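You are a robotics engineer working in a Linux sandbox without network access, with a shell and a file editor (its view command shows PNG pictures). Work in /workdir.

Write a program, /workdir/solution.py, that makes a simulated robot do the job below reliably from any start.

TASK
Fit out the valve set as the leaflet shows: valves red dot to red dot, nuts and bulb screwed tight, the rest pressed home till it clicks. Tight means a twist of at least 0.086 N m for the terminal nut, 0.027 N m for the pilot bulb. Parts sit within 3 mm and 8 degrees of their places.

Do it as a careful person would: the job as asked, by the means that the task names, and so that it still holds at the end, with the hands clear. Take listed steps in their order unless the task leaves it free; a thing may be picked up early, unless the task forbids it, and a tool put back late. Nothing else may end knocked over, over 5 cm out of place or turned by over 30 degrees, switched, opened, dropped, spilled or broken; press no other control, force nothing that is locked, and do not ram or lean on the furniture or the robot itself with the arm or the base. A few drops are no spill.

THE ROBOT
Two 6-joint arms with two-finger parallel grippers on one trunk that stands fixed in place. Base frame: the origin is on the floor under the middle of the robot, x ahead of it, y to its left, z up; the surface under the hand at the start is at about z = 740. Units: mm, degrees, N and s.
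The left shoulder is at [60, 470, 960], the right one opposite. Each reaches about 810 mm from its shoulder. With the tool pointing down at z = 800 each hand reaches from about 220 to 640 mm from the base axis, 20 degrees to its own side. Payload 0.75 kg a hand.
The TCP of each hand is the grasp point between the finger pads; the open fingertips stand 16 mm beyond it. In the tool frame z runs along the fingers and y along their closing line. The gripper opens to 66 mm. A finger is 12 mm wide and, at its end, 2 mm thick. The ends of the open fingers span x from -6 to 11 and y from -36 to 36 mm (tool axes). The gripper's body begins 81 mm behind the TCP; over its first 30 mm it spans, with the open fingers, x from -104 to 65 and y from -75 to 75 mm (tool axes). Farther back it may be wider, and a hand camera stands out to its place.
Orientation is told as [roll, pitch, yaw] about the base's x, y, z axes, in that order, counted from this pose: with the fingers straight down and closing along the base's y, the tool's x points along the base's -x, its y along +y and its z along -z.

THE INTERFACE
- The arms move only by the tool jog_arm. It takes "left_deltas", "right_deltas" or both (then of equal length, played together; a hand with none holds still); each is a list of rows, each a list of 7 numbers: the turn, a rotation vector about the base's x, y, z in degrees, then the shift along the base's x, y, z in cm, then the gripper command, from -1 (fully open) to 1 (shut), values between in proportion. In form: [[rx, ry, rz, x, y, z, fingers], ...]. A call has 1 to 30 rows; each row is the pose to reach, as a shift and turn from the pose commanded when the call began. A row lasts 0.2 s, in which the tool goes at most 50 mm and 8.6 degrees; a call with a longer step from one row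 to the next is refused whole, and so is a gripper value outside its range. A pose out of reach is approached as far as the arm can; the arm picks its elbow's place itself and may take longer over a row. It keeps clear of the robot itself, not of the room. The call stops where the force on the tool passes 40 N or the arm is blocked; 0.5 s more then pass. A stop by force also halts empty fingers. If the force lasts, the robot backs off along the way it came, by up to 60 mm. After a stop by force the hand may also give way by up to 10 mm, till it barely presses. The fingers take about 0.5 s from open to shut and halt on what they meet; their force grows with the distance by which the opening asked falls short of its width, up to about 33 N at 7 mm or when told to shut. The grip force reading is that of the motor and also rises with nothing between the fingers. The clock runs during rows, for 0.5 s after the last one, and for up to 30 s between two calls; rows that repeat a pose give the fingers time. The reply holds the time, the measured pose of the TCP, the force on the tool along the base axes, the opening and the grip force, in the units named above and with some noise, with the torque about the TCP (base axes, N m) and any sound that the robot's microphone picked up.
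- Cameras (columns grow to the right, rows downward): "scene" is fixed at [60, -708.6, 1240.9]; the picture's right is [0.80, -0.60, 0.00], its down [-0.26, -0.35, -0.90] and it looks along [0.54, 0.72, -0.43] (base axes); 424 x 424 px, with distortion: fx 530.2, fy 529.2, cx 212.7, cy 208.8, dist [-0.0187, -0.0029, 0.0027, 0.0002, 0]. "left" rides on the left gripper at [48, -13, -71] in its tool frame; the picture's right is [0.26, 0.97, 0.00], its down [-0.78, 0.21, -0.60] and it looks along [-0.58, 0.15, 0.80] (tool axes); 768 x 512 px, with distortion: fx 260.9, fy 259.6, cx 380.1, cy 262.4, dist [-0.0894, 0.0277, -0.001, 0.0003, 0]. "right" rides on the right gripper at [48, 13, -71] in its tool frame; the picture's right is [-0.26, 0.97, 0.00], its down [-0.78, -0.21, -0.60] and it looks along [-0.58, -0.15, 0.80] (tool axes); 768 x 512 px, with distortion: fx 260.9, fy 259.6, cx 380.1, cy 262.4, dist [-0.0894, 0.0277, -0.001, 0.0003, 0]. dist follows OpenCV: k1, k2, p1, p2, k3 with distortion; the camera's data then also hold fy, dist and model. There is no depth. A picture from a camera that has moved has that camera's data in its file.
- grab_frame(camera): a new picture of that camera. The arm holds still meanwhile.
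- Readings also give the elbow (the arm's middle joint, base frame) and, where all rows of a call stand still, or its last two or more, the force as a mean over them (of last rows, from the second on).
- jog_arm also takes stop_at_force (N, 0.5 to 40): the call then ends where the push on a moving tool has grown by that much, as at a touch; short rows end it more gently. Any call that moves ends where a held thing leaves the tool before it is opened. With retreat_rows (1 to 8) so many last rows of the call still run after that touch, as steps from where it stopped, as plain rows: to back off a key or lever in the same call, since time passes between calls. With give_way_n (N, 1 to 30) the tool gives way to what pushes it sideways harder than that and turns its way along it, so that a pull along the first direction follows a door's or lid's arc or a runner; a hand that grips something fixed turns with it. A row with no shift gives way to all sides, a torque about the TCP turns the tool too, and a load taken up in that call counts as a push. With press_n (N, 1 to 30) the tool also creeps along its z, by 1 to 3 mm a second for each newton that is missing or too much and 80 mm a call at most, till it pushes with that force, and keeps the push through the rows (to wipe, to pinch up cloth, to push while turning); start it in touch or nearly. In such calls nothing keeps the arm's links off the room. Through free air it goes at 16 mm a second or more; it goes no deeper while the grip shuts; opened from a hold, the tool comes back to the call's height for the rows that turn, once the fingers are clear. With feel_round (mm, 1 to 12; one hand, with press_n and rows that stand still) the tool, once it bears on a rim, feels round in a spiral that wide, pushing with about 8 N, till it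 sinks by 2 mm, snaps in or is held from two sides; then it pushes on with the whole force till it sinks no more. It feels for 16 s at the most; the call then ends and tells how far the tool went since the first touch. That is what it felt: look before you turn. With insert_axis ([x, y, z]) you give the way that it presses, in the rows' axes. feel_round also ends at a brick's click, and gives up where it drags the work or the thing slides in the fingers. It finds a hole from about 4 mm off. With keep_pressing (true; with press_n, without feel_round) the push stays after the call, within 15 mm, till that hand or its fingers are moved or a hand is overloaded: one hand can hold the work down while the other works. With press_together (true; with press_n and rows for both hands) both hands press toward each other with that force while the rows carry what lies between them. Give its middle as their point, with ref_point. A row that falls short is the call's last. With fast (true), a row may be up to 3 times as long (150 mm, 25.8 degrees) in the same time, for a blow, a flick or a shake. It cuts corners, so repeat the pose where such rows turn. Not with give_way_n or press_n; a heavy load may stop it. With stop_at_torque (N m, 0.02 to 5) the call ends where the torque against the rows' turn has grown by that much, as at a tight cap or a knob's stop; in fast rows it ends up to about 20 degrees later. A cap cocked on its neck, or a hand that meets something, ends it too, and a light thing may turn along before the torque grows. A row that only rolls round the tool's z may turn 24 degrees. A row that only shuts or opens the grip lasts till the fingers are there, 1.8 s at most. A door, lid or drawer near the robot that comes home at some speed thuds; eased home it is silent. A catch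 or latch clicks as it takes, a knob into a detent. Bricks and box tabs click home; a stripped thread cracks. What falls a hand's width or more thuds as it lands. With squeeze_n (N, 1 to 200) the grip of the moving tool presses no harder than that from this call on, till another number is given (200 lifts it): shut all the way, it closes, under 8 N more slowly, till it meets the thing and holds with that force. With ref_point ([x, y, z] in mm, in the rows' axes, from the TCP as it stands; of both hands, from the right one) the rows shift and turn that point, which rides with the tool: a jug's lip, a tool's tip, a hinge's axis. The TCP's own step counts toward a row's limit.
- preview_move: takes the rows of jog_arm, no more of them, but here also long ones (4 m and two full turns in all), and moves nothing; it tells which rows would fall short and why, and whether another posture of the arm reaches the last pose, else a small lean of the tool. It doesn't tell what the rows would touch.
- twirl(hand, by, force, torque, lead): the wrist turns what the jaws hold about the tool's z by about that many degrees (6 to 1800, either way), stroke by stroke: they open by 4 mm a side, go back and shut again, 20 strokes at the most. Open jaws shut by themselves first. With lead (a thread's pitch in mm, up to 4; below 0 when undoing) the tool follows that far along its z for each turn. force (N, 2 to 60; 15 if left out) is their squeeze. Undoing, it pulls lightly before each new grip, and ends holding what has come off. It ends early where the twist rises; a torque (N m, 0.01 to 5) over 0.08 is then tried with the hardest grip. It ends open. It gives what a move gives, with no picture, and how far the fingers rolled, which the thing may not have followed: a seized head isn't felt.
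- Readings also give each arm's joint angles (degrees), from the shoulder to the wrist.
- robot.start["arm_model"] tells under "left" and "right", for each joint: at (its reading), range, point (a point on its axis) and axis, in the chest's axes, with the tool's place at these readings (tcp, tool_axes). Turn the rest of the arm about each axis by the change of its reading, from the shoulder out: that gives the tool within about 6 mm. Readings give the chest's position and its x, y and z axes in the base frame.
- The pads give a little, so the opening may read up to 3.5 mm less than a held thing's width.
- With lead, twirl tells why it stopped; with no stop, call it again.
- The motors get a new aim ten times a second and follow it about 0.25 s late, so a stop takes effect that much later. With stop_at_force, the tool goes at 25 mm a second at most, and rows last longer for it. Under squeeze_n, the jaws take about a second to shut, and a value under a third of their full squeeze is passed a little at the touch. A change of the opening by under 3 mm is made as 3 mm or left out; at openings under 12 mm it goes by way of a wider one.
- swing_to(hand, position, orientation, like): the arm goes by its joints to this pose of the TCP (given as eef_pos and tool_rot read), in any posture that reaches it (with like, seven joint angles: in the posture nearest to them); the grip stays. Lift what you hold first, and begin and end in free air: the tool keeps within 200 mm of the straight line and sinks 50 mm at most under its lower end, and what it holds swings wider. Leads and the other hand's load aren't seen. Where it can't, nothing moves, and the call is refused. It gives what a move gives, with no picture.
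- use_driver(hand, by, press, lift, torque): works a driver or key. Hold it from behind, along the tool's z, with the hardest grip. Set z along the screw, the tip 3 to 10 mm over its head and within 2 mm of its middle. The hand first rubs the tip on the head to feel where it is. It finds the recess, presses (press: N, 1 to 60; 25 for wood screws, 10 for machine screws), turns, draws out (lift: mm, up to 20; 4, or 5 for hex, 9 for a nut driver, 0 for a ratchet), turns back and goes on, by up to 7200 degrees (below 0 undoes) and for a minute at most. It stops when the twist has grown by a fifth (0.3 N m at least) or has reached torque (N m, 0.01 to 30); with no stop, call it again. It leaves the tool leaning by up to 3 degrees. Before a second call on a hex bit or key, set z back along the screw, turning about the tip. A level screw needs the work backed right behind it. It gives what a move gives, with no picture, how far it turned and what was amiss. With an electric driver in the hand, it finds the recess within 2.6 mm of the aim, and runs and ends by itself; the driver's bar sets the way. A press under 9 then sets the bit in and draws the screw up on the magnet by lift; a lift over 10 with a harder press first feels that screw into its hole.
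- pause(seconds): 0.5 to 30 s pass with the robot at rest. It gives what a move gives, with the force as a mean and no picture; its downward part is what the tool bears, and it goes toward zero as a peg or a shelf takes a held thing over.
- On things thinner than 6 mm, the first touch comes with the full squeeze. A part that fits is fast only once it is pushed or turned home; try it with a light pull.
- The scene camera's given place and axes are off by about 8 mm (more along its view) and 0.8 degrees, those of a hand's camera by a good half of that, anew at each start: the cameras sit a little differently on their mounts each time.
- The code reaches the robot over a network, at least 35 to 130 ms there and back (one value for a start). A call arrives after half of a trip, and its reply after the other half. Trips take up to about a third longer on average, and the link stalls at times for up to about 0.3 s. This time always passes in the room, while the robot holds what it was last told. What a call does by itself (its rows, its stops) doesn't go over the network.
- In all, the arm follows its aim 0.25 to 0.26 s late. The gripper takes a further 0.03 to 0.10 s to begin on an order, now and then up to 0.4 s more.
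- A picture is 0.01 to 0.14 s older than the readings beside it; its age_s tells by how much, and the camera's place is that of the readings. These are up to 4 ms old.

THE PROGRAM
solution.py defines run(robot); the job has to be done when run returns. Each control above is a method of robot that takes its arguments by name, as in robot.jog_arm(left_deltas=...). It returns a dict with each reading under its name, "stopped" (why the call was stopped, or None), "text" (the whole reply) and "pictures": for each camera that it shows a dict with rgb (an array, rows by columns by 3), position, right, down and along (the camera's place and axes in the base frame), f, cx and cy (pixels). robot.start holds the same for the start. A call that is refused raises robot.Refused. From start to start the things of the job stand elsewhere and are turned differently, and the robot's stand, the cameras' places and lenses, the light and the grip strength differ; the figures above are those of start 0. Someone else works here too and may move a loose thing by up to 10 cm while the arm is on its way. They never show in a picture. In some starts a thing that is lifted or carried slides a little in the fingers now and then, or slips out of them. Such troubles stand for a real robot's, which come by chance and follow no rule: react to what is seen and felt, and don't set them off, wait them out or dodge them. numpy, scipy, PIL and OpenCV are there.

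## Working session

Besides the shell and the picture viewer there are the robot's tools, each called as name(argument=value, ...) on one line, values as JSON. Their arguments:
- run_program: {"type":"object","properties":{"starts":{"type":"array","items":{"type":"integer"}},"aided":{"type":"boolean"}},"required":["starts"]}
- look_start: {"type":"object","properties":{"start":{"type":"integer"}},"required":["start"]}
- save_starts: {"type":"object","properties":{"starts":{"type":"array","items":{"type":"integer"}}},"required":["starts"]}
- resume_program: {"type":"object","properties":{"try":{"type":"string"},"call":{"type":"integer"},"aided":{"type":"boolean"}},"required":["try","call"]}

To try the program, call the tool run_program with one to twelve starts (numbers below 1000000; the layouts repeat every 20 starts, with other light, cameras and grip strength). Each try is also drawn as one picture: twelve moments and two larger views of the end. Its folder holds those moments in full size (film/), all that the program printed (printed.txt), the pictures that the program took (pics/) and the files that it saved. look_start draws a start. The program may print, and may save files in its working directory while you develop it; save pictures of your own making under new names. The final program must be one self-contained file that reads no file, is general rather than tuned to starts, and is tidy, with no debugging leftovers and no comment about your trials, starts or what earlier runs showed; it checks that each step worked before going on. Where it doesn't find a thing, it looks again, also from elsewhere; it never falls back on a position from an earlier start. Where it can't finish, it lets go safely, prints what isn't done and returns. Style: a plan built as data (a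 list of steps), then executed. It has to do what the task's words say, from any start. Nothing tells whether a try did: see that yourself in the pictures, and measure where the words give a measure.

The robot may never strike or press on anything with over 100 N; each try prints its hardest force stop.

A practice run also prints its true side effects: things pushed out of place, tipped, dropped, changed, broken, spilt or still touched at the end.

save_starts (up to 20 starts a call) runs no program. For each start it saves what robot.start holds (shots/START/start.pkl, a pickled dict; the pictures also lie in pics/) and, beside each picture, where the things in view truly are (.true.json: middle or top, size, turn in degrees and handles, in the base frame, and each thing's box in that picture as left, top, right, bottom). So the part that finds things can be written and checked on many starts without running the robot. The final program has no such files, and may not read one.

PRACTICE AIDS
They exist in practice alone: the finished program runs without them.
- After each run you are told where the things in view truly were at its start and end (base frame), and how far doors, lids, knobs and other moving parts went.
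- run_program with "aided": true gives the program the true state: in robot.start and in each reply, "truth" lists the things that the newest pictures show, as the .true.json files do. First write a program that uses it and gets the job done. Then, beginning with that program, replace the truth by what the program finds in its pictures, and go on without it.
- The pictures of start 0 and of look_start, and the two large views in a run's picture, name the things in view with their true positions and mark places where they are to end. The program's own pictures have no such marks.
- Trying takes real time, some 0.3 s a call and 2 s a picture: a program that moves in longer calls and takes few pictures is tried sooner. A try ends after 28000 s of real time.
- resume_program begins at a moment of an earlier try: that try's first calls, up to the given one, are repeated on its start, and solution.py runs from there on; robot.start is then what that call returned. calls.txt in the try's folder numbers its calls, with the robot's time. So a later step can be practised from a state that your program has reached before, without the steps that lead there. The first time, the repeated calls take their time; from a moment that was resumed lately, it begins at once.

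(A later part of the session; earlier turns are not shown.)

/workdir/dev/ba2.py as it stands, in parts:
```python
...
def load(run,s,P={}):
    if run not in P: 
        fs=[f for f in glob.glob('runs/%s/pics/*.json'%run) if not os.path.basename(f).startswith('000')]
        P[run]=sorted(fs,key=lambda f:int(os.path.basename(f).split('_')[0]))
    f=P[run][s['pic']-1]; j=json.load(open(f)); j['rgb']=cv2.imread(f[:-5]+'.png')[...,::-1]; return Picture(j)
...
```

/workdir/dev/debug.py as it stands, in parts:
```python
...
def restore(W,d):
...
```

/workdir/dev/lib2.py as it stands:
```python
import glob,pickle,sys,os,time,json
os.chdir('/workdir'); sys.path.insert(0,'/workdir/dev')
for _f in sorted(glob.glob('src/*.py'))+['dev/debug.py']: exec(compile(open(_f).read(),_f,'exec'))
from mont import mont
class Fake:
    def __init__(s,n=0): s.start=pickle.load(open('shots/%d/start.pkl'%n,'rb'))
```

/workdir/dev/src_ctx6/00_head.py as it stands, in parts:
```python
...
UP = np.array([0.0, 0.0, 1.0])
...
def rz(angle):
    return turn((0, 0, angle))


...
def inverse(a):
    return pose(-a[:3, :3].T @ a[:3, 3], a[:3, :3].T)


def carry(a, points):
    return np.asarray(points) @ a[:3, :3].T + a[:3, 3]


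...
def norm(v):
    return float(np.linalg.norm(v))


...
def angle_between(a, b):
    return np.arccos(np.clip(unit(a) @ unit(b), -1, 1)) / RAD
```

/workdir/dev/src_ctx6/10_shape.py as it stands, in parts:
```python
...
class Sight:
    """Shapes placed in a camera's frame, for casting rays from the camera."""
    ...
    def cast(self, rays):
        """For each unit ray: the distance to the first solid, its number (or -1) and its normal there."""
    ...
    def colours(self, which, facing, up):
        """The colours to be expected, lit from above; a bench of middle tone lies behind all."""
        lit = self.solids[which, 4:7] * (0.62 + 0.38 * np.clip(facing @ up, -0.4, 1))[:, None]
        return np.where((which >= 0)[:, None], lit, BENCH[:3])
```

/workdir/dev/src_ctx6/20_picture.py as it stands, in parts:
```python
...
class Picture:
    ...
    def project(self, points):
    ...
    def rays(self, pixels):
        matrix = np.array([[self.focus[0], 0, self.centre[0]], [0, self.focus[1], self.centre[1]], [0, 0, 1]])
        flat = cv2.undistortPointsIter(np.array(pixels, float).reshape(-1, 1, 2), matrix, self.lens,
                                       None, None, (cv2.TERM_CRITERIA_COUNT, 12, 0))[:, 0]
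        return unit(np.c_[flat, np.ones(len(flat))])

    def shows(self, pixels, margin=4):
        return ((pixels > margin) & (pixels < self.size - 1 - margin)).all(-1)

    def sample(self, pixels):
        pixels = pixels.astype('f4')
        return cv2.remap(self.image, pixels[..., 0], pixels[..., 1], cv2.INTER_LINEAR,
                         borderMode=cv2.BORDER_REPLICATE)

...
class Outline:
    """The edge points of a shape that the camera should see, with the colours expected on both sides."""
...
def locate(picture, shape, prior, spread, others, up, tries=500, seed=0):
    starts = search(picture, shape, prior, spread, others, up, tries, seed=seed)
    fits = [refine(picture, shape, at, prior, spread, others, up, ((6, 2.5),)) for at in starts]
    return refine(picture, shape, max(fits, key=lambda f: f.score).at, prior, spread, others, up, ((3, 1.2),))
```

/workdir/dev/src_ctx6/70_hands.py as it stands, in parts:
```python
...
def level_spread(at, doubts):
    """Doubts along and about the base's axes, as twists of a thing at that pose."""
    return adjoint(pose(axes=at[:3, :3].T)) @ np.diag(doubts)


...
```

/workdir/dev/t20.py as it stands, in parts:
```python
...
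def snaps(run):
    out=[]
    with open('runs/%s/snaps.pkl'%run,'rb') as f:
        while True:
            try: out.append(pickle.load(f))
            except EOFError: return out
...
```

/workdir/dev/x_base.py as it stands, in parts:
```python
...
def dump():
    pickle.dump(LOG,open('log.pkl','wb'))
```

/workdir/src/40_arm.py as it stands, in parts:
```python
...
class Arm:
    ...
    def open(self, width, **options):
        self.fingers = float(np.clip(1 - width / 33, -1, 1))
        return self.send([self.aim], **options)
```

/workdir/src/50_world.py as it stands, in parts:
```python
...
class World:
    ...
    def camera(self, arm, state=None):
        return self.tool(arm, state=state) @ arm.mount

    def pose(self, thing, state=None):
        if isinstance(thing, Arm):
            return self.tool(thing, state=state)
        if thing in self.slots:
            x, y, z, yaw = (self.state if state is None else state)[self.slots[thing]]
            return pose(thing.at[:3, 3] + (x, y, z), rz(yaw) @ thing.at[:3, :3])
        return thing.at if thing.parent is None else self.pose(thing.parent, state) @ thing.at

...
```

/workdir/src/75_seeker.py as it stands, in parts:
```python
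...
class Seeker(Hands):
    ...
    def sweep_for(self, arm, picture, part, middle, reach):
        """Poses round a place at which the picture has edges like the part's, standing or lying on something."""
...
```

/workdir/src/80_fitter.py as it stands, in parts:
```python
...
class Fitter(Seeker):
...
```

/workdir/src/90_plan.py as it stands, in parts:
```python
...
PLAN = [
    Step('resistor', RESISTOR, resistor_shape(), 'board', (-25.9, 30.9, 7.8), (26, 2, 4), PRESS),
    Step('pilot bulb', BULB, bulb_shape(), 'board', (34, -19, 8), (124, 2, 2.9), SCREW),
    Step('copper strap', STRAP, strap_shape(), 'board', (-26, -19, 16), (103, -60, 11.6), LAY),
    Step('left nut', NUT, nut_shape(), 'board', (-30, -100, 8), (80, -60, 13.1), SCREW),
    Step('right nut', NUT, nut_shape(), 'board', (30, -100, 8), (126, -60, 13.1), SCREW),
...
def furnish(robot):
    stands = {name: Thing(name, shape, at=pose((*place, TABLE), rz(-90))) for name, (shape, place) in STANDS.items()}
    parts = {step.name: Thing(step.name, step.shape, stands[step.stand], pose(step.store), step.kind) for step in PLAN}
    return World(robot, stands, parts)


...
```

```bash
cd /workdir; for r in runs/01[678]*; do awk -v r=${r:5} '/=====/{p=$3" "$4} /glide err/{last=$0} /REFUSED swing/{print r,p,last; k=3} k&&/^[0-9]+ jog/{print "     ",$1,$2,$3,$4,$5,$6,$7; k=0}' $r/log.txt; done | sed -E 's/ +/ /g; s/glide err.* q / q /' | cut -c1-150 | head -70; grep -h -o "stops so far[^']*" runs/017_start308/log.txt | tail -1
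```

```text
016_start200 green coil [834]  q [-20.79 36.86 63.45 -10.98 113.16 -25.12] e [ 0.04 1.87 1.06 0.43 -0.33 0.33]
 835 jog_a l30 t1275.0 [542.1, 135.9, 927.4]
016_start200 yellow coil [865]  q [ -35.29 6.64 118.48 -107.02 -31.42 87.65] e [-0. 1.24 1.09 -1.08 0.08 0.58]
 866 jog_a l30 t1321.0 [508.9, -12.0, 933.8]
016_start200 second valve [980]  q [-40.24 4.77 121.79 -99.78 -22.11 86.69] e [-0.1 1.29 1.39 0.75 0.52 -0.93]
 981 jog_a l30 t1467.3 [577.7, 7.4, 948.1]
016_start201 yellow coil [910]  q [ -26.19 17.66 104.92 -102.72 -25.63 89.43] e [-0.18 1.85 0.91 -0.82 0.21 0.51]
 911 jog_a l30 t1266.9 [545.2, 7.8, 918.4]
016_start201 second valve [1035]  q [ -28.92 14.84 106.41 -119.22 -16.91 112.27] e [-0.01 1.43 1.37 -1.24 -0.04 1.23]
 1036 jog_a l30 t1415.3 [598.9, 4.3, 953.9]
016_start203 third valve [776]  q [-32.74 -5.39 134.68 27.69 -0.82 -21.7 ] e [ -0.2 1.75 1.72 -76.35 0.09 76.18]
 777 jog_a l25 t1170.9 [556.2, -45.2, 941.7]
016_start217 yellow coil [835]  q [ -12.78 3.95 122.15 103.48 -11.05 -102.3 ] e [-0.21 1.22 1.75 -1.98 0.33 2.3 ]
 836 jog_a l22 t1236.7 [561.7, 25.0, 949.5]
017_start304 third valve [784]  q [ -37.72 5.37 117.75 -126.8 -20.99 104.46] e [-0.22 1.39 0.97 -1.51 -0.25 1.12]
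 785 jog_a l30 t1221.1 [522.5, -39.7, 964.9]
017_start305 third valve [781]  q [-11.34 -3.24 137.82 98.68 -27.59 -73.01] e [-0.08 1.24 0.86 0.54 0.18 -0.05]
 782 jog_a l25 t1242.1 [552.0, -35.2, 915.9]
017_start309 third valve [763]  q [-17.63 -1.04 137.62 67.81 -16.11 -55.48] e [0.05 1.22 0.93 0.43 0.12 0.16]
 764 jog_a l24 t1200.4 [559.1, -24.5, 911.1]
017_start310 yellow coil [767]  q [ -27.5 2.37 123.91 -108.22 -21.51 84.06] e [-0. 1.39 0.71 -0.91 0.07 0.84]
 768 jog_a l30 t1201.2 [490.5, 21.3, 922.3]
017_start310 second valve [879]  q [ -31.27 -3.97 121.91 -143. -18.53 125.98] e [-0.1 1.3 1.15 0.43 0.08 -0.88]
 880 jog_a l30 t1338.9 [513.8, 9.2, 1021.7]
017_start312 second valve [1037]  q [ -44.06 6.47 116.48 -116.66 -32.12 92.09] e [ 0.01 1.65 1.09 -0.34 0.49 0.05]
 1038 jog_a l30 t1456.9 [566.0, -12.9, 966.2]
017_start313 yellow coil [811]  q [-17.77 33.14 61.03 -17.05 115.51 -21.03] e [ 0.22 1.79 1.29 0.23 -0.51 0.34]
 812 jog_a l30 t1205.7 [513.2, 104.7, 969.0]
017_start313 third valve [987]  q [-45.47 -3.66 151.35 -40. -23.33 20.9 ] e [-0.05 1.06 0.77 0.03 0.07 -0.28]
 988 jog_a l28 t1405.0 [592.4, -6.4, 904.2]
017_start313 second valve [1016]  q [ -41.88 -6.29 129.16 -136.6 -24.08 111.86] e [ 0.08 1.37 0.71 -1.23 -0.01 0.98]
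 1017 jog_a l30 t1444.3 [504.0, 12.5, 987.0]
017_start315 yellow coil [878]  q [ -20.07 4.44 121.69 -113.73 -3.89 111.67] e [ 0.17 1.6 0.96 1.29 0.06 -1.08]
 879 jog_a l30 t1370.7 [513.0, 59.1, 924.9]
017_start315 second valve [986]  q [-16.9 6.89 121.41 118.58 -19.85 -97.61] e [-0.22 1.29 1.09 0.62 -0.09 -0.17]
 987 jog_a l29 t1510.1 [616.5, 57.2, 912.2]
017_start316 second valve [839]  q [ -35.88 7.3 114.98 -129.8 -13.92 121.48] e [ 0.05 1.5 1.02 -2.27 0.03 2.05]
 840 jog_a l30 t1329.7 [516.7, 1.9, 960.1]
018_start304 third valve [185]  q [ -37.93 5.26 118.38 -124.54 -20.64 101.96] e [ 0.04 1.36 1.42 -0.33 0.31 -0.05]
 186 jog_a l30 t210.4 [528.0, -36.2, 959.5]
018_start305 third valve [184]  q [-11.21 -3.33 137.64 99.09 -27.87 -73.81] e [-0.05 1.22 0.73 1.04 -0.08 -0.37]
 185 jog_a l24 t217.6 [556.3, -30.6, 916.6]
018_start308 second valve [256]  q [ -27.05 10.64 110.33 -145.35 -13.28 139.54] e [-0.24 1.47 1.24 -1.55 -0.01 1.43]
 257 jog_a l30 t305.1 [560.3, 23.4, 983.2]
018_start310 yellow coil [121]  q [ -26.86 2.05 124.4 -107.63 -20.55 83.86] e [-0.07 1.39 0.89 -0.48 0.27 0.53]
 122 jog_a l30 t141.3 [491.3, 23.4, 923.5]
018_start310 second valve [235]  q [ -31.52 -4.13 121.7 -143.52 -18.21 126.78] e [ 0.06 1.3 0.75 -0.61 -0.66 0.26]
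 236 jog_a l30 t279.5 [515.4, 11.0, 1023.5]
018_start312 green coil [137]  q [-17.66 27.12 80.05 -19.55 99.74 -26.06] e [ 0.14 2.02 0.83 0.25 -0.2 0.46]
 138 jog_a l30 t159.4 [538.4, 144.7, 923.5]
018_start312 second valve [294]  q [ -43.89 5.92 116.88 -117.33 -32.12 92.26] e [-0.09 1.05 1.26 -0.88 0.35 0.63]
 295 jog_a l30 t348.0 [566.0, -8.8, 964.0]
018_start313 yellow coil [126]  q [-17.71 32.89 61.41 -17.19 115.15 -20.59] e [ 0.02 1.86 0.88 0.32 -0.27 0.42]
 127 jog_a l30 t142.7 [513.4, 102.0, 965.6]
018_start313 third valve [194]  q [-45.42 -3.45 151.23 -39.42 -22.71 19.68] e [ 0.03 1.07 0.68 0.41 0.22 -0.72]
 195 jog_a l28 t226.1 [588.4, -6.7, 902.8]
018_start313 second valve [226]  q [ -41.31 -6.67 129.65 -135.7 -24.12 111.77] e [-0.04 1.11 1.03 0.24 0.03 -0.61]
 227 jog_a l30 t268.9 [508.6, 17.4, 981.5]
018_start316 third valve [187]  q [-35.74 -3.12 130.96 -8.53 -0.34 9.37] e [ -0.48 1.26 1.35 98.55 -1.68 -98.98]
 188 jog_a l26 t209.5 [415.9, 212.9, 958.3]
018_start316 second valve [221]  q [ -35.72 7.59 115. -126.84 -13.28 119.56] e [ 0.14 1.79 0.95 0.07 0.04 -0.13]
 222 jog_a l30 t257.2 [521.4, 5.0, 956.7]
stops so far: 3, the hardest at 41 N
```

```bash
cd /workdir; cat > dev/sights.py <<'E'
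import sys,re,collections,numpy as np
D=collections.defaultdict(list)
for r in sys.argv[1:]:
    fresh=False; seen={}
    for l in open(r+'/log.txt'):
        m=re.match(r'\s*\[(\d+)\] (.*)',l)
        if not m: continue
        t=m[2]
        if t.startswith('====='): fresh=True
        if t.startswith(('closed','TROUBLE')): fresh=False
        if fresh and t.startswith('part'):
            k=re.match(r'part (.*) sup (\S+) n (\d+) score (\S+)',t); seen.setdefault((m[1],k[1].split()[-1]+('B' if 'blue' in k[1] else '')),[]).append((float(k[2]),float(k[4]),int(k[3])))
    for (c,n),v in seen.items(): D[n].append(max(v)+(r[-3:]+':'+c,))
for n,v in D.items():
    a=np.array([x[:3] for x in v]); print(n,len(v),'sup',np.percentile(a[:,0],[0,3,10,50]).round(2),'score',np.percentile(a[:,1],[0,3,10,50]).round(1),'n',np.percentile(a[:,2],[0,50]),[x[3] for x in sorted(v)[:3]])
E
python dev/sights.py runs/01[678]*; cat src/10_shape.py | sed -n 120,209p; cat dev/t26.py | head -60
```

```text
resistor 32 sup [0.38 0.42 0.45 0.5 ] score [ 9.5 11.6 14.2 16. ] n [ 97.  108.5] ['311:22', '313:22', '304:20']
bulb 30 sup [0.5  0.53 0.66 0.78] score [ 7.5  7.8 12.9 16. ] n [27. 34.] ['304:53', '316:52', '309:48']
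strap 29 sup [0.42 0.45 0.47 0.53] score [12.4 14.3 15.7 19.3] n [104. 115.] ['313:141', '313:139', '203:126']
nut 60 sup [0.47 0.5  0.5  0.6 ] score [ 9.1 10.5 12.8 16.5] n [61. 72.] ['309:147', '307:171', '312:154']
knob 60 sup [0.26 0.3  0.35 0.48] score [ 2.5  4.1  6.3 11.7] n [90. 98.] ['313:596', '201:712', '304:561']
wheel 92 sup [0.55 0.57 0.59 0.65] score [22.  23.7 26.7 31. ] n [ 57. 227.] ['309:596', '304:622', '310:660']
condenser 30 sup [0.36 0.4  0.43 0.54] score [ 6.6  9.1 10.7 14.5] n [56.  74.5] ['313:742', '203:647', '304:652']
coil 138 sup [0.41 0.43 0.47 0.54] score [ 9.6 12.9 14.6 19.2] n [ 65.  108.5] ['304:746', '304:148', '307:890']
valve 134 sup [0.47 0.5  0.51 0.57] score [15.  17.3 18.5 21.3] n [ 84. 130.] ['304:776', '304:213', '313:979']
valveB 44 sup [0.44 0.48 0.5  0.58] score [14.6 16.1 17.8 23. ] n [ 64. 127.] ['313:254', '313:1166', '315:1010']
            result = min(result, (planes[..., :3] @ points.T + planes[..., 3:]).max(1).min())
        cones = self.cones[near[self.cones[:, 0].astype(int)]]
        if len(cones):
            foot, axis, (height, r0, r1) = cones[:, 1:4], cones[:, 4:7], cones[:, 7:].T
            rise = points @ axis.T - (foot * axis).sum(1)
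            square = (points ** 2).sum(1)[:, None] - 2 * points @ foot.T + (foot ** 2).sum(1) - rise ** 2
            out = np.sqrt(np.maximum(square, 0)) - r0 - (r1 - r0) * np.clip(rise / height, 0, 1)
            over = np.maximum(-rise, rise - height)
            result = min(result, np.where((out > 0) & (over > 0), np.hypot(out, over), np.maximum(out, over)).min())
        return float(result)

    def contour(self, eye):
        """Rows of (point, tangent, solid, count along the edge): sharp edges and outlines seen from eye."""
        cone, (_, part, side, step, count) = self.cones[self.flanks[:, 0].astype(int)], self.flanks.T
        foot, axis, height, r0, r1 = cone[:, 1:4], cone[:, 4:7], cone[:, 7], cone[:, 8], cone[:, 9]
        rise = ((eye - foot) * axis).sum(1)
        across = eye - foot - rise[:, None] * axis
        cos = (r0 + (r1 - r0) / height * rise) / np.maximum(np.linalg.norm(across, axis=1), 1e-6)
        out = unit(across)
        out = out * cos[:, None] + np.cross(axis, out) * (side * np.sqrt(np.clip(1 - cos ** 2, 0, 1)))[:, None]
        slope = axis * height[:, None] + out * (r1 - r0)[:, None]
        tangent = slope * (step * (abs(cos) < 1))[:, None]
        edges, toward = self.edges[:, :8].copy(), eye - self.edges[:, :3]
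        edges[(self.edges[:, 8:11] * toward).sum(1) * (self.edges[:, 11:] * toward).sum(1) > 0, 3:6] = 0
        return np.r_[edges, np.c_[foot + out * r0[:, None] + slope * part[:, None], tangent, cone[:, 0], count]]


class Sight:
    """Shapes placed in a camera's frame, for casting rays from the camera."""

    def __init__(self, placed):
        whole = Shape.joined(placed, edges=False)
        self.first = whole.starts + [len(whole.solids)]
        self.solids, self.cones = whole.solids.astype('f4'), whole.cones[:, 1:]
        self.blocks = (whole.blocks * [1, 1, 1, -1]).astype('f4')
        self.rows = np.zeros(len(self.solids), int)
        self.rows[whole.block_ids] = np.arange(len(self.blocks))
        self.rows[whole.cones[:, 0].astype(int)] = -1 - np.arange(len(self.cones))

    def _hit_blocks(self, rays, planes):
        rate = np.einsum('nkj,nj->nk', planes[..., :3], rays)
        reach = planes[..., 3] / np.where(abs(rate) < 1e-7, 1e-7, rate)
        entry = np.where(rate <= -1e-7, reach, -1e6)
        face = entry.argmax(1)
        pick = np.arange(len(rays))
        near, far = entry[pick, face], np.where(rate > -1e-7, reach, 1e6).min(1)
        return np.where((near < far) & (near > 0), near, np.inf), planes[pick, face, :3]

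    def _hit_cones(self, rays, cones):
        foot, axis, height, r0, r1 = cones[:, :3], cones[:, 3:6], cones[:, 6], cones[:, 7], cones[:, 8]
        rate, base, k = (rays * axis).sum(1), (foot * axis).sum(1), (r1 - r0) / height
        rate = np.where(abs(rate) < 1e-7, 1e-7, rate)
        a = 1 - (1 + k * k) * rate ** 2
        a = np.where(abs(a) < 1e-9, 1e-9, a)
        b = -(rays * foot).sum(1) + rate * base - (r0 - k * base) * k * rate
        c = (foot * foot).sum(1) - base ** 2 - (r0 - k * base) ** 2
        square = b * b - a * c
        root = np.sqrt(np.maximum(square, 0))
        t = np.array([(-b - root) / a, (-b + root) / a, base / rate, (base + height) / rate])
        z = t[:2] * rate - base
        good = np.r_[(square > 0) & (z >= 0) & (z <= height), a * t[2:] ** 2 + 2 * b * t[2:] + c <= 0]
        t = np.where(good & (t > 0), t, np.inf)
        face, near = t.argmin(0), t.min(0)
        out = rays * np.minimum(near, 1e4)[:, None] - foot
        out = unit(unit(out - (out * axis).sum(1)[:, None] * axis) - k[:, None] * axis)
        return near, np.where((face < 2)[:, None], out, axis * (2 * face - 5)[:, None])

    def cast(self, rays):
        """For each unit ray: the distance to the first solid, its number (or -1) and its normal there."""
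        rays = rays.astype('f4')
        middle, radius = self.solids[:, :3], self.solids[:, 3]
        clear = (middle ** 2).sum(1) - radius ** 2
        ray, solid = np.nonzero(rays @ middle.T > np.where(clear > 0, np.sqrt(abs(clear)), -1e6).astype('f4'))
        row = self.rows[solid]
        block = row >= 0
        reach, normal = np.empty(len(ray)), np.empty((len(ray), 3))
        reach[block], normal[block] = self._hit_blocks(rays[ray[block]], self.blocks[row[block]])
        reach[~block], normal[~block] = self._hit_cones(rays[ray[~block]], self.cones[-1 - row[~block]])
        order = np.nonzero(np.isfinite(reach))[0]
        order = order[np.argsort(-reach[order])]
        distance, which, facing = np.full(len(rays), np.inf), np.full(len(rays), -1), np.zeros((len(rays), 3))
        distance[ray[order]], which[ray[order]], facing[ray[order]] = reach[order], solid[order], normal[order]
        return distance, which, facing

    def colours(self, which, facing, up):
        """The colours to be expected, lit from above; a bench of middle tone lies behind all."""
        lit = self.solids[which, 4:7] * (0.62 + 0.38 * np.clip(facing @ up, -0.4, 1))[:, None]
        return np.where((which >= 0)[:, None], lit, BENCH[:3])


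# search for a part in saved pictures, pretending it was moved
from ba2 import *
W=furnish(Fake()); F=Fitter(W,PLAN); rng=np.random.default_rng(0); verbose=len(sys.argv)>2
import lib2
if not verbose: lib2.note=lambda *a:0
run=sys.argv[1]; S=snaps(run); seen=set()
for s in S:
    if s['why']!='sight' or s['part'] in seen: continue
    seen.add(s['part']); restore(W,s); arm=W.arms[s['side']]; pic=load(run,s); cam=W.camera(arm)
    c=[o for o in W.parts.values() if o.parent is W.parts[s['part']].parent and pic.shows(pic.project(carry(inverse(cam),W.pose(o)[:3,3])),30) and Outline(pic,o.shape,inverse(cam)@W.pose(o),W.others(arm,o),cam[2,:3]).count>50]
    if not c: continue
    o=c[rng.integers(len(c))]; true=W.pose(o); last=true[:3,3]+rz(rng.uniform(0,360))[:,0]*rng.uniform(20,100); t=time.time()
    ps=list(F.sweep_for(arm,pic,o,last,(-90,0,90))); t1=time.time(); at=F.best_match(arm,pic,o,ps)
    print(s['part'],'|',o.name,len(ps),None if at is None else twist_between(true,at),'%.1f %.1f s'%(t1-t,time.time()-t1))
```

```bash
cd /workdir; cat dev/lib2.py dev/ba2.py | head -50; grep -n "def snaps" -A8 dev/t20.py
```

```text
import glob,pickle,sys,os,time,json
os.chdir('/workdir'); sys.path.insert(0,'/workdir/dev')
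for _f in sorted(glob.glob('src/*.py'))+['dev/debug.py']: exec(compile(open(_f).read(),_f,'exec'))
from mont import mont
class Fake:
    def __init__(s,n=0): s.start=pickle.load(open('shots/%d/start.pkl'%n,'rb'))
# joint fit of model sizes over saved pictures; numbers marked in the model source by a table of (function, text)
from t21 import *
import ast
SRC=open('src/30_models.py').read(); PL=open('src/90_plan.py').read()
def load(run,s,P={}):
    if run not in P: 
        fs=[f for f in glob.glob('runs/%s/pics/*.json'%run) if not os.path.basename(f).startswith('000')]
        P[run]=sorted(fs,key=lambda f:int(os.path.basename(f).split('_')[0]))
    f=P[run][s['pic']-1]; j=json.load(open(f)); j['rgb']=cv2.imread(f[:-5]+'.png')[...,::-1]; return Picture(j)
P0=dict(
 b_x0=-59.9,b_x1=60,b_y0=-121.7,b_y1=127.3,b_hx=34,b_hy=-19,b_hr=11.1,b_hh=17.4,b_cx=32.1,b_cd=7.7,b_cw=4.5,b_cy=31.1,b_cl=23,b_ch=21,b_rx=-25.9,b_rl=19.45,b_ry=30.55,b_rd=7,b_rw=2,b_rh=10.2,b_sd=9.5,b_sx=14,b_sw=4.8,b_sl=2.3,b_sh=19,
 r_x0=-63,r_x1=56.9,r_y=125,r_a=-39.3,r_b=-27.3,r_c=14,r_d=35.7,r_h=18.4,
 res_r=6.18,res_l=13.9,res_rc=5.81,res_L=21.1,res_z=6,
 bu_rc=4.7,bu_lc=13,bu_R=8,bu_zg=17.2,bu_zt=27,bu_hd=7,bu_seat=0.7,
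 st_x=23,st_r=8.13,st_t=1.5,st_a=10,st_h=8.5,st_w=6.25,st_hole=2.73,st_z=16,
 nu_r=9.34,nu_h=11.15,nu_hole=2.66,kn_r=10.35,kn_h1=14.1,kn_r2=8.03,kn_h2=17.3,
 wh_r=24.1,wh_h=1.5,wh_r1=14.43,wh_h1=5.04,wh_r2=14.08,wh_h2=17,wh_r3=12.44,wh_h3=20,
 co_x=8.07,co_y=17.14,co_z0=11,co_z1=44.65,co_b0=35,co_b1=36.6,co_seat=2,
 cl_z=51.6,cl_R=24.76,cl_w=6.58,cl_r=13.33,cl_x=7,cl_y=15.4,cl_z0=11.5,cl_seat=1.5,
 va_r0=14.45,va_z0=12,va_z1=36,va_r1=13.38,va_r2=14.54,va_r3=18.93,va_r4=19.95,va_r5=15.26,va_r6=10.84,va_z6=83.5,va_seat=1,
 c_sock=13,c_vx=19.1,c_vy0=37.8,c_vy1=80,c_cx=8.1,c_cy=17.1,c_chr=11.1,c_chh=2.65,c_br=8.5,c_bh=12.8,c_tr=8,c_th=11.6,c_sr=2.42,c_sh=22.9,c_px=145.2,c_py=90.6,c_ring=4.03,c_s1=21.5,c_s2=13.9,c_wr=8.05,c_wh=1.9,c_clip=10,res_seat=3.7)
def build(P):
    p=type('P',(),P); S={}
    s=Shape().box((p.b_x0,p.b_x1),(p.b_y0,p.b_y1),(0,8),BEECH,gap=4); s.lathe((p.b_hx,p.b_hy),[(p.b_hr,8),(p.b_hr,p.b_hh)],BEECH,[1])
    for side in(-1,1):
        s.box(around(p.b_cx+side*p.b_cd,p.b_cw),around(p.b_cy,p.b_cl),(8,p.b_ch),BEECH,gap=4)
        s.box(around(p.b_rx,p.b_rl),around(p.b_ry+side*p.b_rd,p.b_rw),(8,p.b_rh),BEECH,gap=4,foot=False)
        for y in around(-19,p.b_sd): s.box(around(-26+side*p.b_sx,p.b_sw),around(y,p.b_sl),(8,p.b_sh),BEECH,gap=4,foot=False)
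    S['board']=s.done()
    s=Shape().box((p.r_x0,p.r_x1),(-p.r_y,p.r_y),(0,8),BEECH,gap=6)
    for x in((p.r_x0,p.r_a),(p.r_b,p.r_c),(p.r_d,p.r_x1)): s.box(x,(-p.r_y,p.r_y),(8,p.r_h),BEECH,gap=4,foot=False)
    S['rack']=s.done()
    s,f=Shape(),pose((0,0,p.res_z),ry(90)); s.lathe(f,[(p.res_r,-p.res_l),(p.res_r,p.res_l)],ORANGE,[])
    for e in((-p.res_L,-p.res_l),(p.res_l,p.res_L)): s.lathe(f,[(p.res_rc,z) for z in e],NICKEL)
    S['resistor']=s.done()
    dome=[(p.bu_R*np.cos(a*RAD),p.bu_zt+p.bu_hd*np.sin(a*RAD)) for a in(0,22,45,68,85)]
    S['bulb']=Shape().lathe((0,0),[(p.bu_rc-1.3,0),(p.bu_rc,1.3),(p.bu_rc,p.bu_lc)],BRASS,[]).lathe((0,0),[(p.bu_rc-.3,p.bu_lc),(p.bu_R,p.bu_zg)]+dome,OPAL,[]).done()
    s,ac=Shape(),(-p.st_w,p.st_w); s.box((-p.st_a,p.st_a),ac,(p.st_h-p.st_t,p.st_h),COPPER)
    for side in(-1,1):
        s.lathe((p.st_x*side,0),[(p.st_r,0),(p.st_r,p.st_t)],COPPER); s.disc((p.st_x*side,0),p.st_hole,p.st_t,(90,65,45,.3)); s.box(around((p.st_a+5)*side,5),ac,(0,p.st_t),COPPER)
        r=s.hull([(side*x,y,z) for x,z in((p.st_a,p.st_t),(p.st_a-1.5,0),(p.st_a,p.st_h),(p.st_a-1.5,p.st_h-p.st_t)) for y in ac],COPPER)
        for y in ac: s.line((p.st_a*side,y,p.st_t),(p.st_a*side,y,p.st_h),r)
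    S['strap']=s.done()
    S['nut']=Shape().lathe((0,0),[(p.nu_r,0),(p.nu_r,p.nu_h)],BRASS).disc((0,0),p.nu_hole,p.nu_h,HOLE).done()
3:def snaps(run):
4-    out=[]
5-    with open('runs/%s/snaps.pkl'%run,'rb') as f:
6-        while True:
7-            try: out.append(pickle.load(f))
8-            except EOFError: return out
9-if __name__=='__main__':
10-  W=furnish(Fake()); F=Fitter(W); rows=[]
11-  for run in sys.argv[1:]:
```

```bash
cd /workdir; cat > dev/t30.py <<'E'
# data for telling true from false matches
from ba2 import *
import lib2
W=furnish(Fake()); F=Fitter(W,PLAN); rng=np.random.default_rng(int(sys.argv[1])); lib2.note=lambda *a:0
def feats(pic,o,fit,others,up):
    px=fit.outline.pixels; lo,hi=px.min(0),px.max(0)
    g=lo+(hi-lo)*(np.indices((16,16)).reshape(2,-1).T+.5)/16; rays=pic.rays(g)
    s=Sight([(o.shape,fit.at)]+others); _,which,facing=s.cast(rays); own=(which>=0)&(which<s.first[1])
    if own.sum()<4: return None
    s0=Sight(others); _,w0,f0=s0.cast(rays[own])
    return dict(obs=pic.sample(g[None])[0][own],exp=s.colours(which,facing,up)[own],rel=s.solids[which[own],7],bg=s0.colours(w0,f0,up),bgk=w0>=0,mean=pic.image.mean((0,1)))
out=[]
for run in sys.argv[2:]:
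    S=snaps(run); seen=set()
    for s in S:
        key=(s['part'],s['why'])
        if s['why'] not in('sight','seen_seated') or key in seen: continue
        seen.add(key)
        if rng.random()<.45: continue
        restore(W,s); arm=W.arms[s['side']]; pic=load(run,s); cam=W.camera(arm); up=cam[2,:3]
        if arm.held: continue
        W.parts[s['part']].parent,W.parts[s['part']].at=None,s['result'][1]
        c=[o for o in W.parts.values() if norm((W.pose(o)-cam)[:3,3])<260 and pic.shows(pic.project(carry(inverse(cam),W.pose(o)[:3,3])),30) and Outline(pic,o.shape,inverse(cam)@W.pose(o),W.others(arm,o),up).count>30]
        if not c: continue
        o=c[rng.integers(len(c))]; true=W.pose(o); last=true[:3,3]+rz(rng.uniform(0,360))[:,0]*rng.uniform(20,100); t=time.time()
        others=W.others(arm,o); rows=[]
        for k,at in enumerate([true,*F.sweep_for(arm,pic,o,last,(-90,0,90))]):
            fit=locate(pic,o.shape,inverse(cam)@at,level_spread(at,(3,3,1,2,2,7)),others,up)
            if fit.count<15 or fit.outline is None: continue
            m=o.kind.top/2*UP; d=norm(carry(cam@fit.at,m)-carry(true,m)); tilt=angle_between((cam@fit.at)[:3,2],UP)
            rows.append(dict(k=k,d=d,tilt=tilt,sup=fit.support,n=fit.count,score=fit.score,f=feats(pic,o,fit,others,up),place=carry(cam@fit.at,m)))
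        out.append(dict(run=run,call=s['call'],part=o.name,rows=rows,dist=norm((true-cam)[:3,3]),t=time.time()-t))
    pickle.dump(out,open('/tmp/cands%s.pkl'%sys.argv[1],'wb'))
E
(timeout 560 python dev/t30.py 0 016_start200 016_start201 017_start304 017_start306 017_start309 017_start312 016_start203 >/tmp/a.log 2>&1 & timeout 560 python dev/t30.py 1 016_start217 017_start305 017_start307 017_start310 017_start313 017_start315 017_start316 >/tmp/b.log 2>&1; wait); tail -3 /tmp/a.log /tmp/b.log; python -c "
import pickle
for k in '01': d=pickle.load(open('/tmp/cands%s.pkl'%k,'rb')); print(len(d),sum(x['t'] for x in d)/len(d))"
```

```text
138 2.8115256489187046
130 2.893775723530696tail: option used in invalid context -- 3
```

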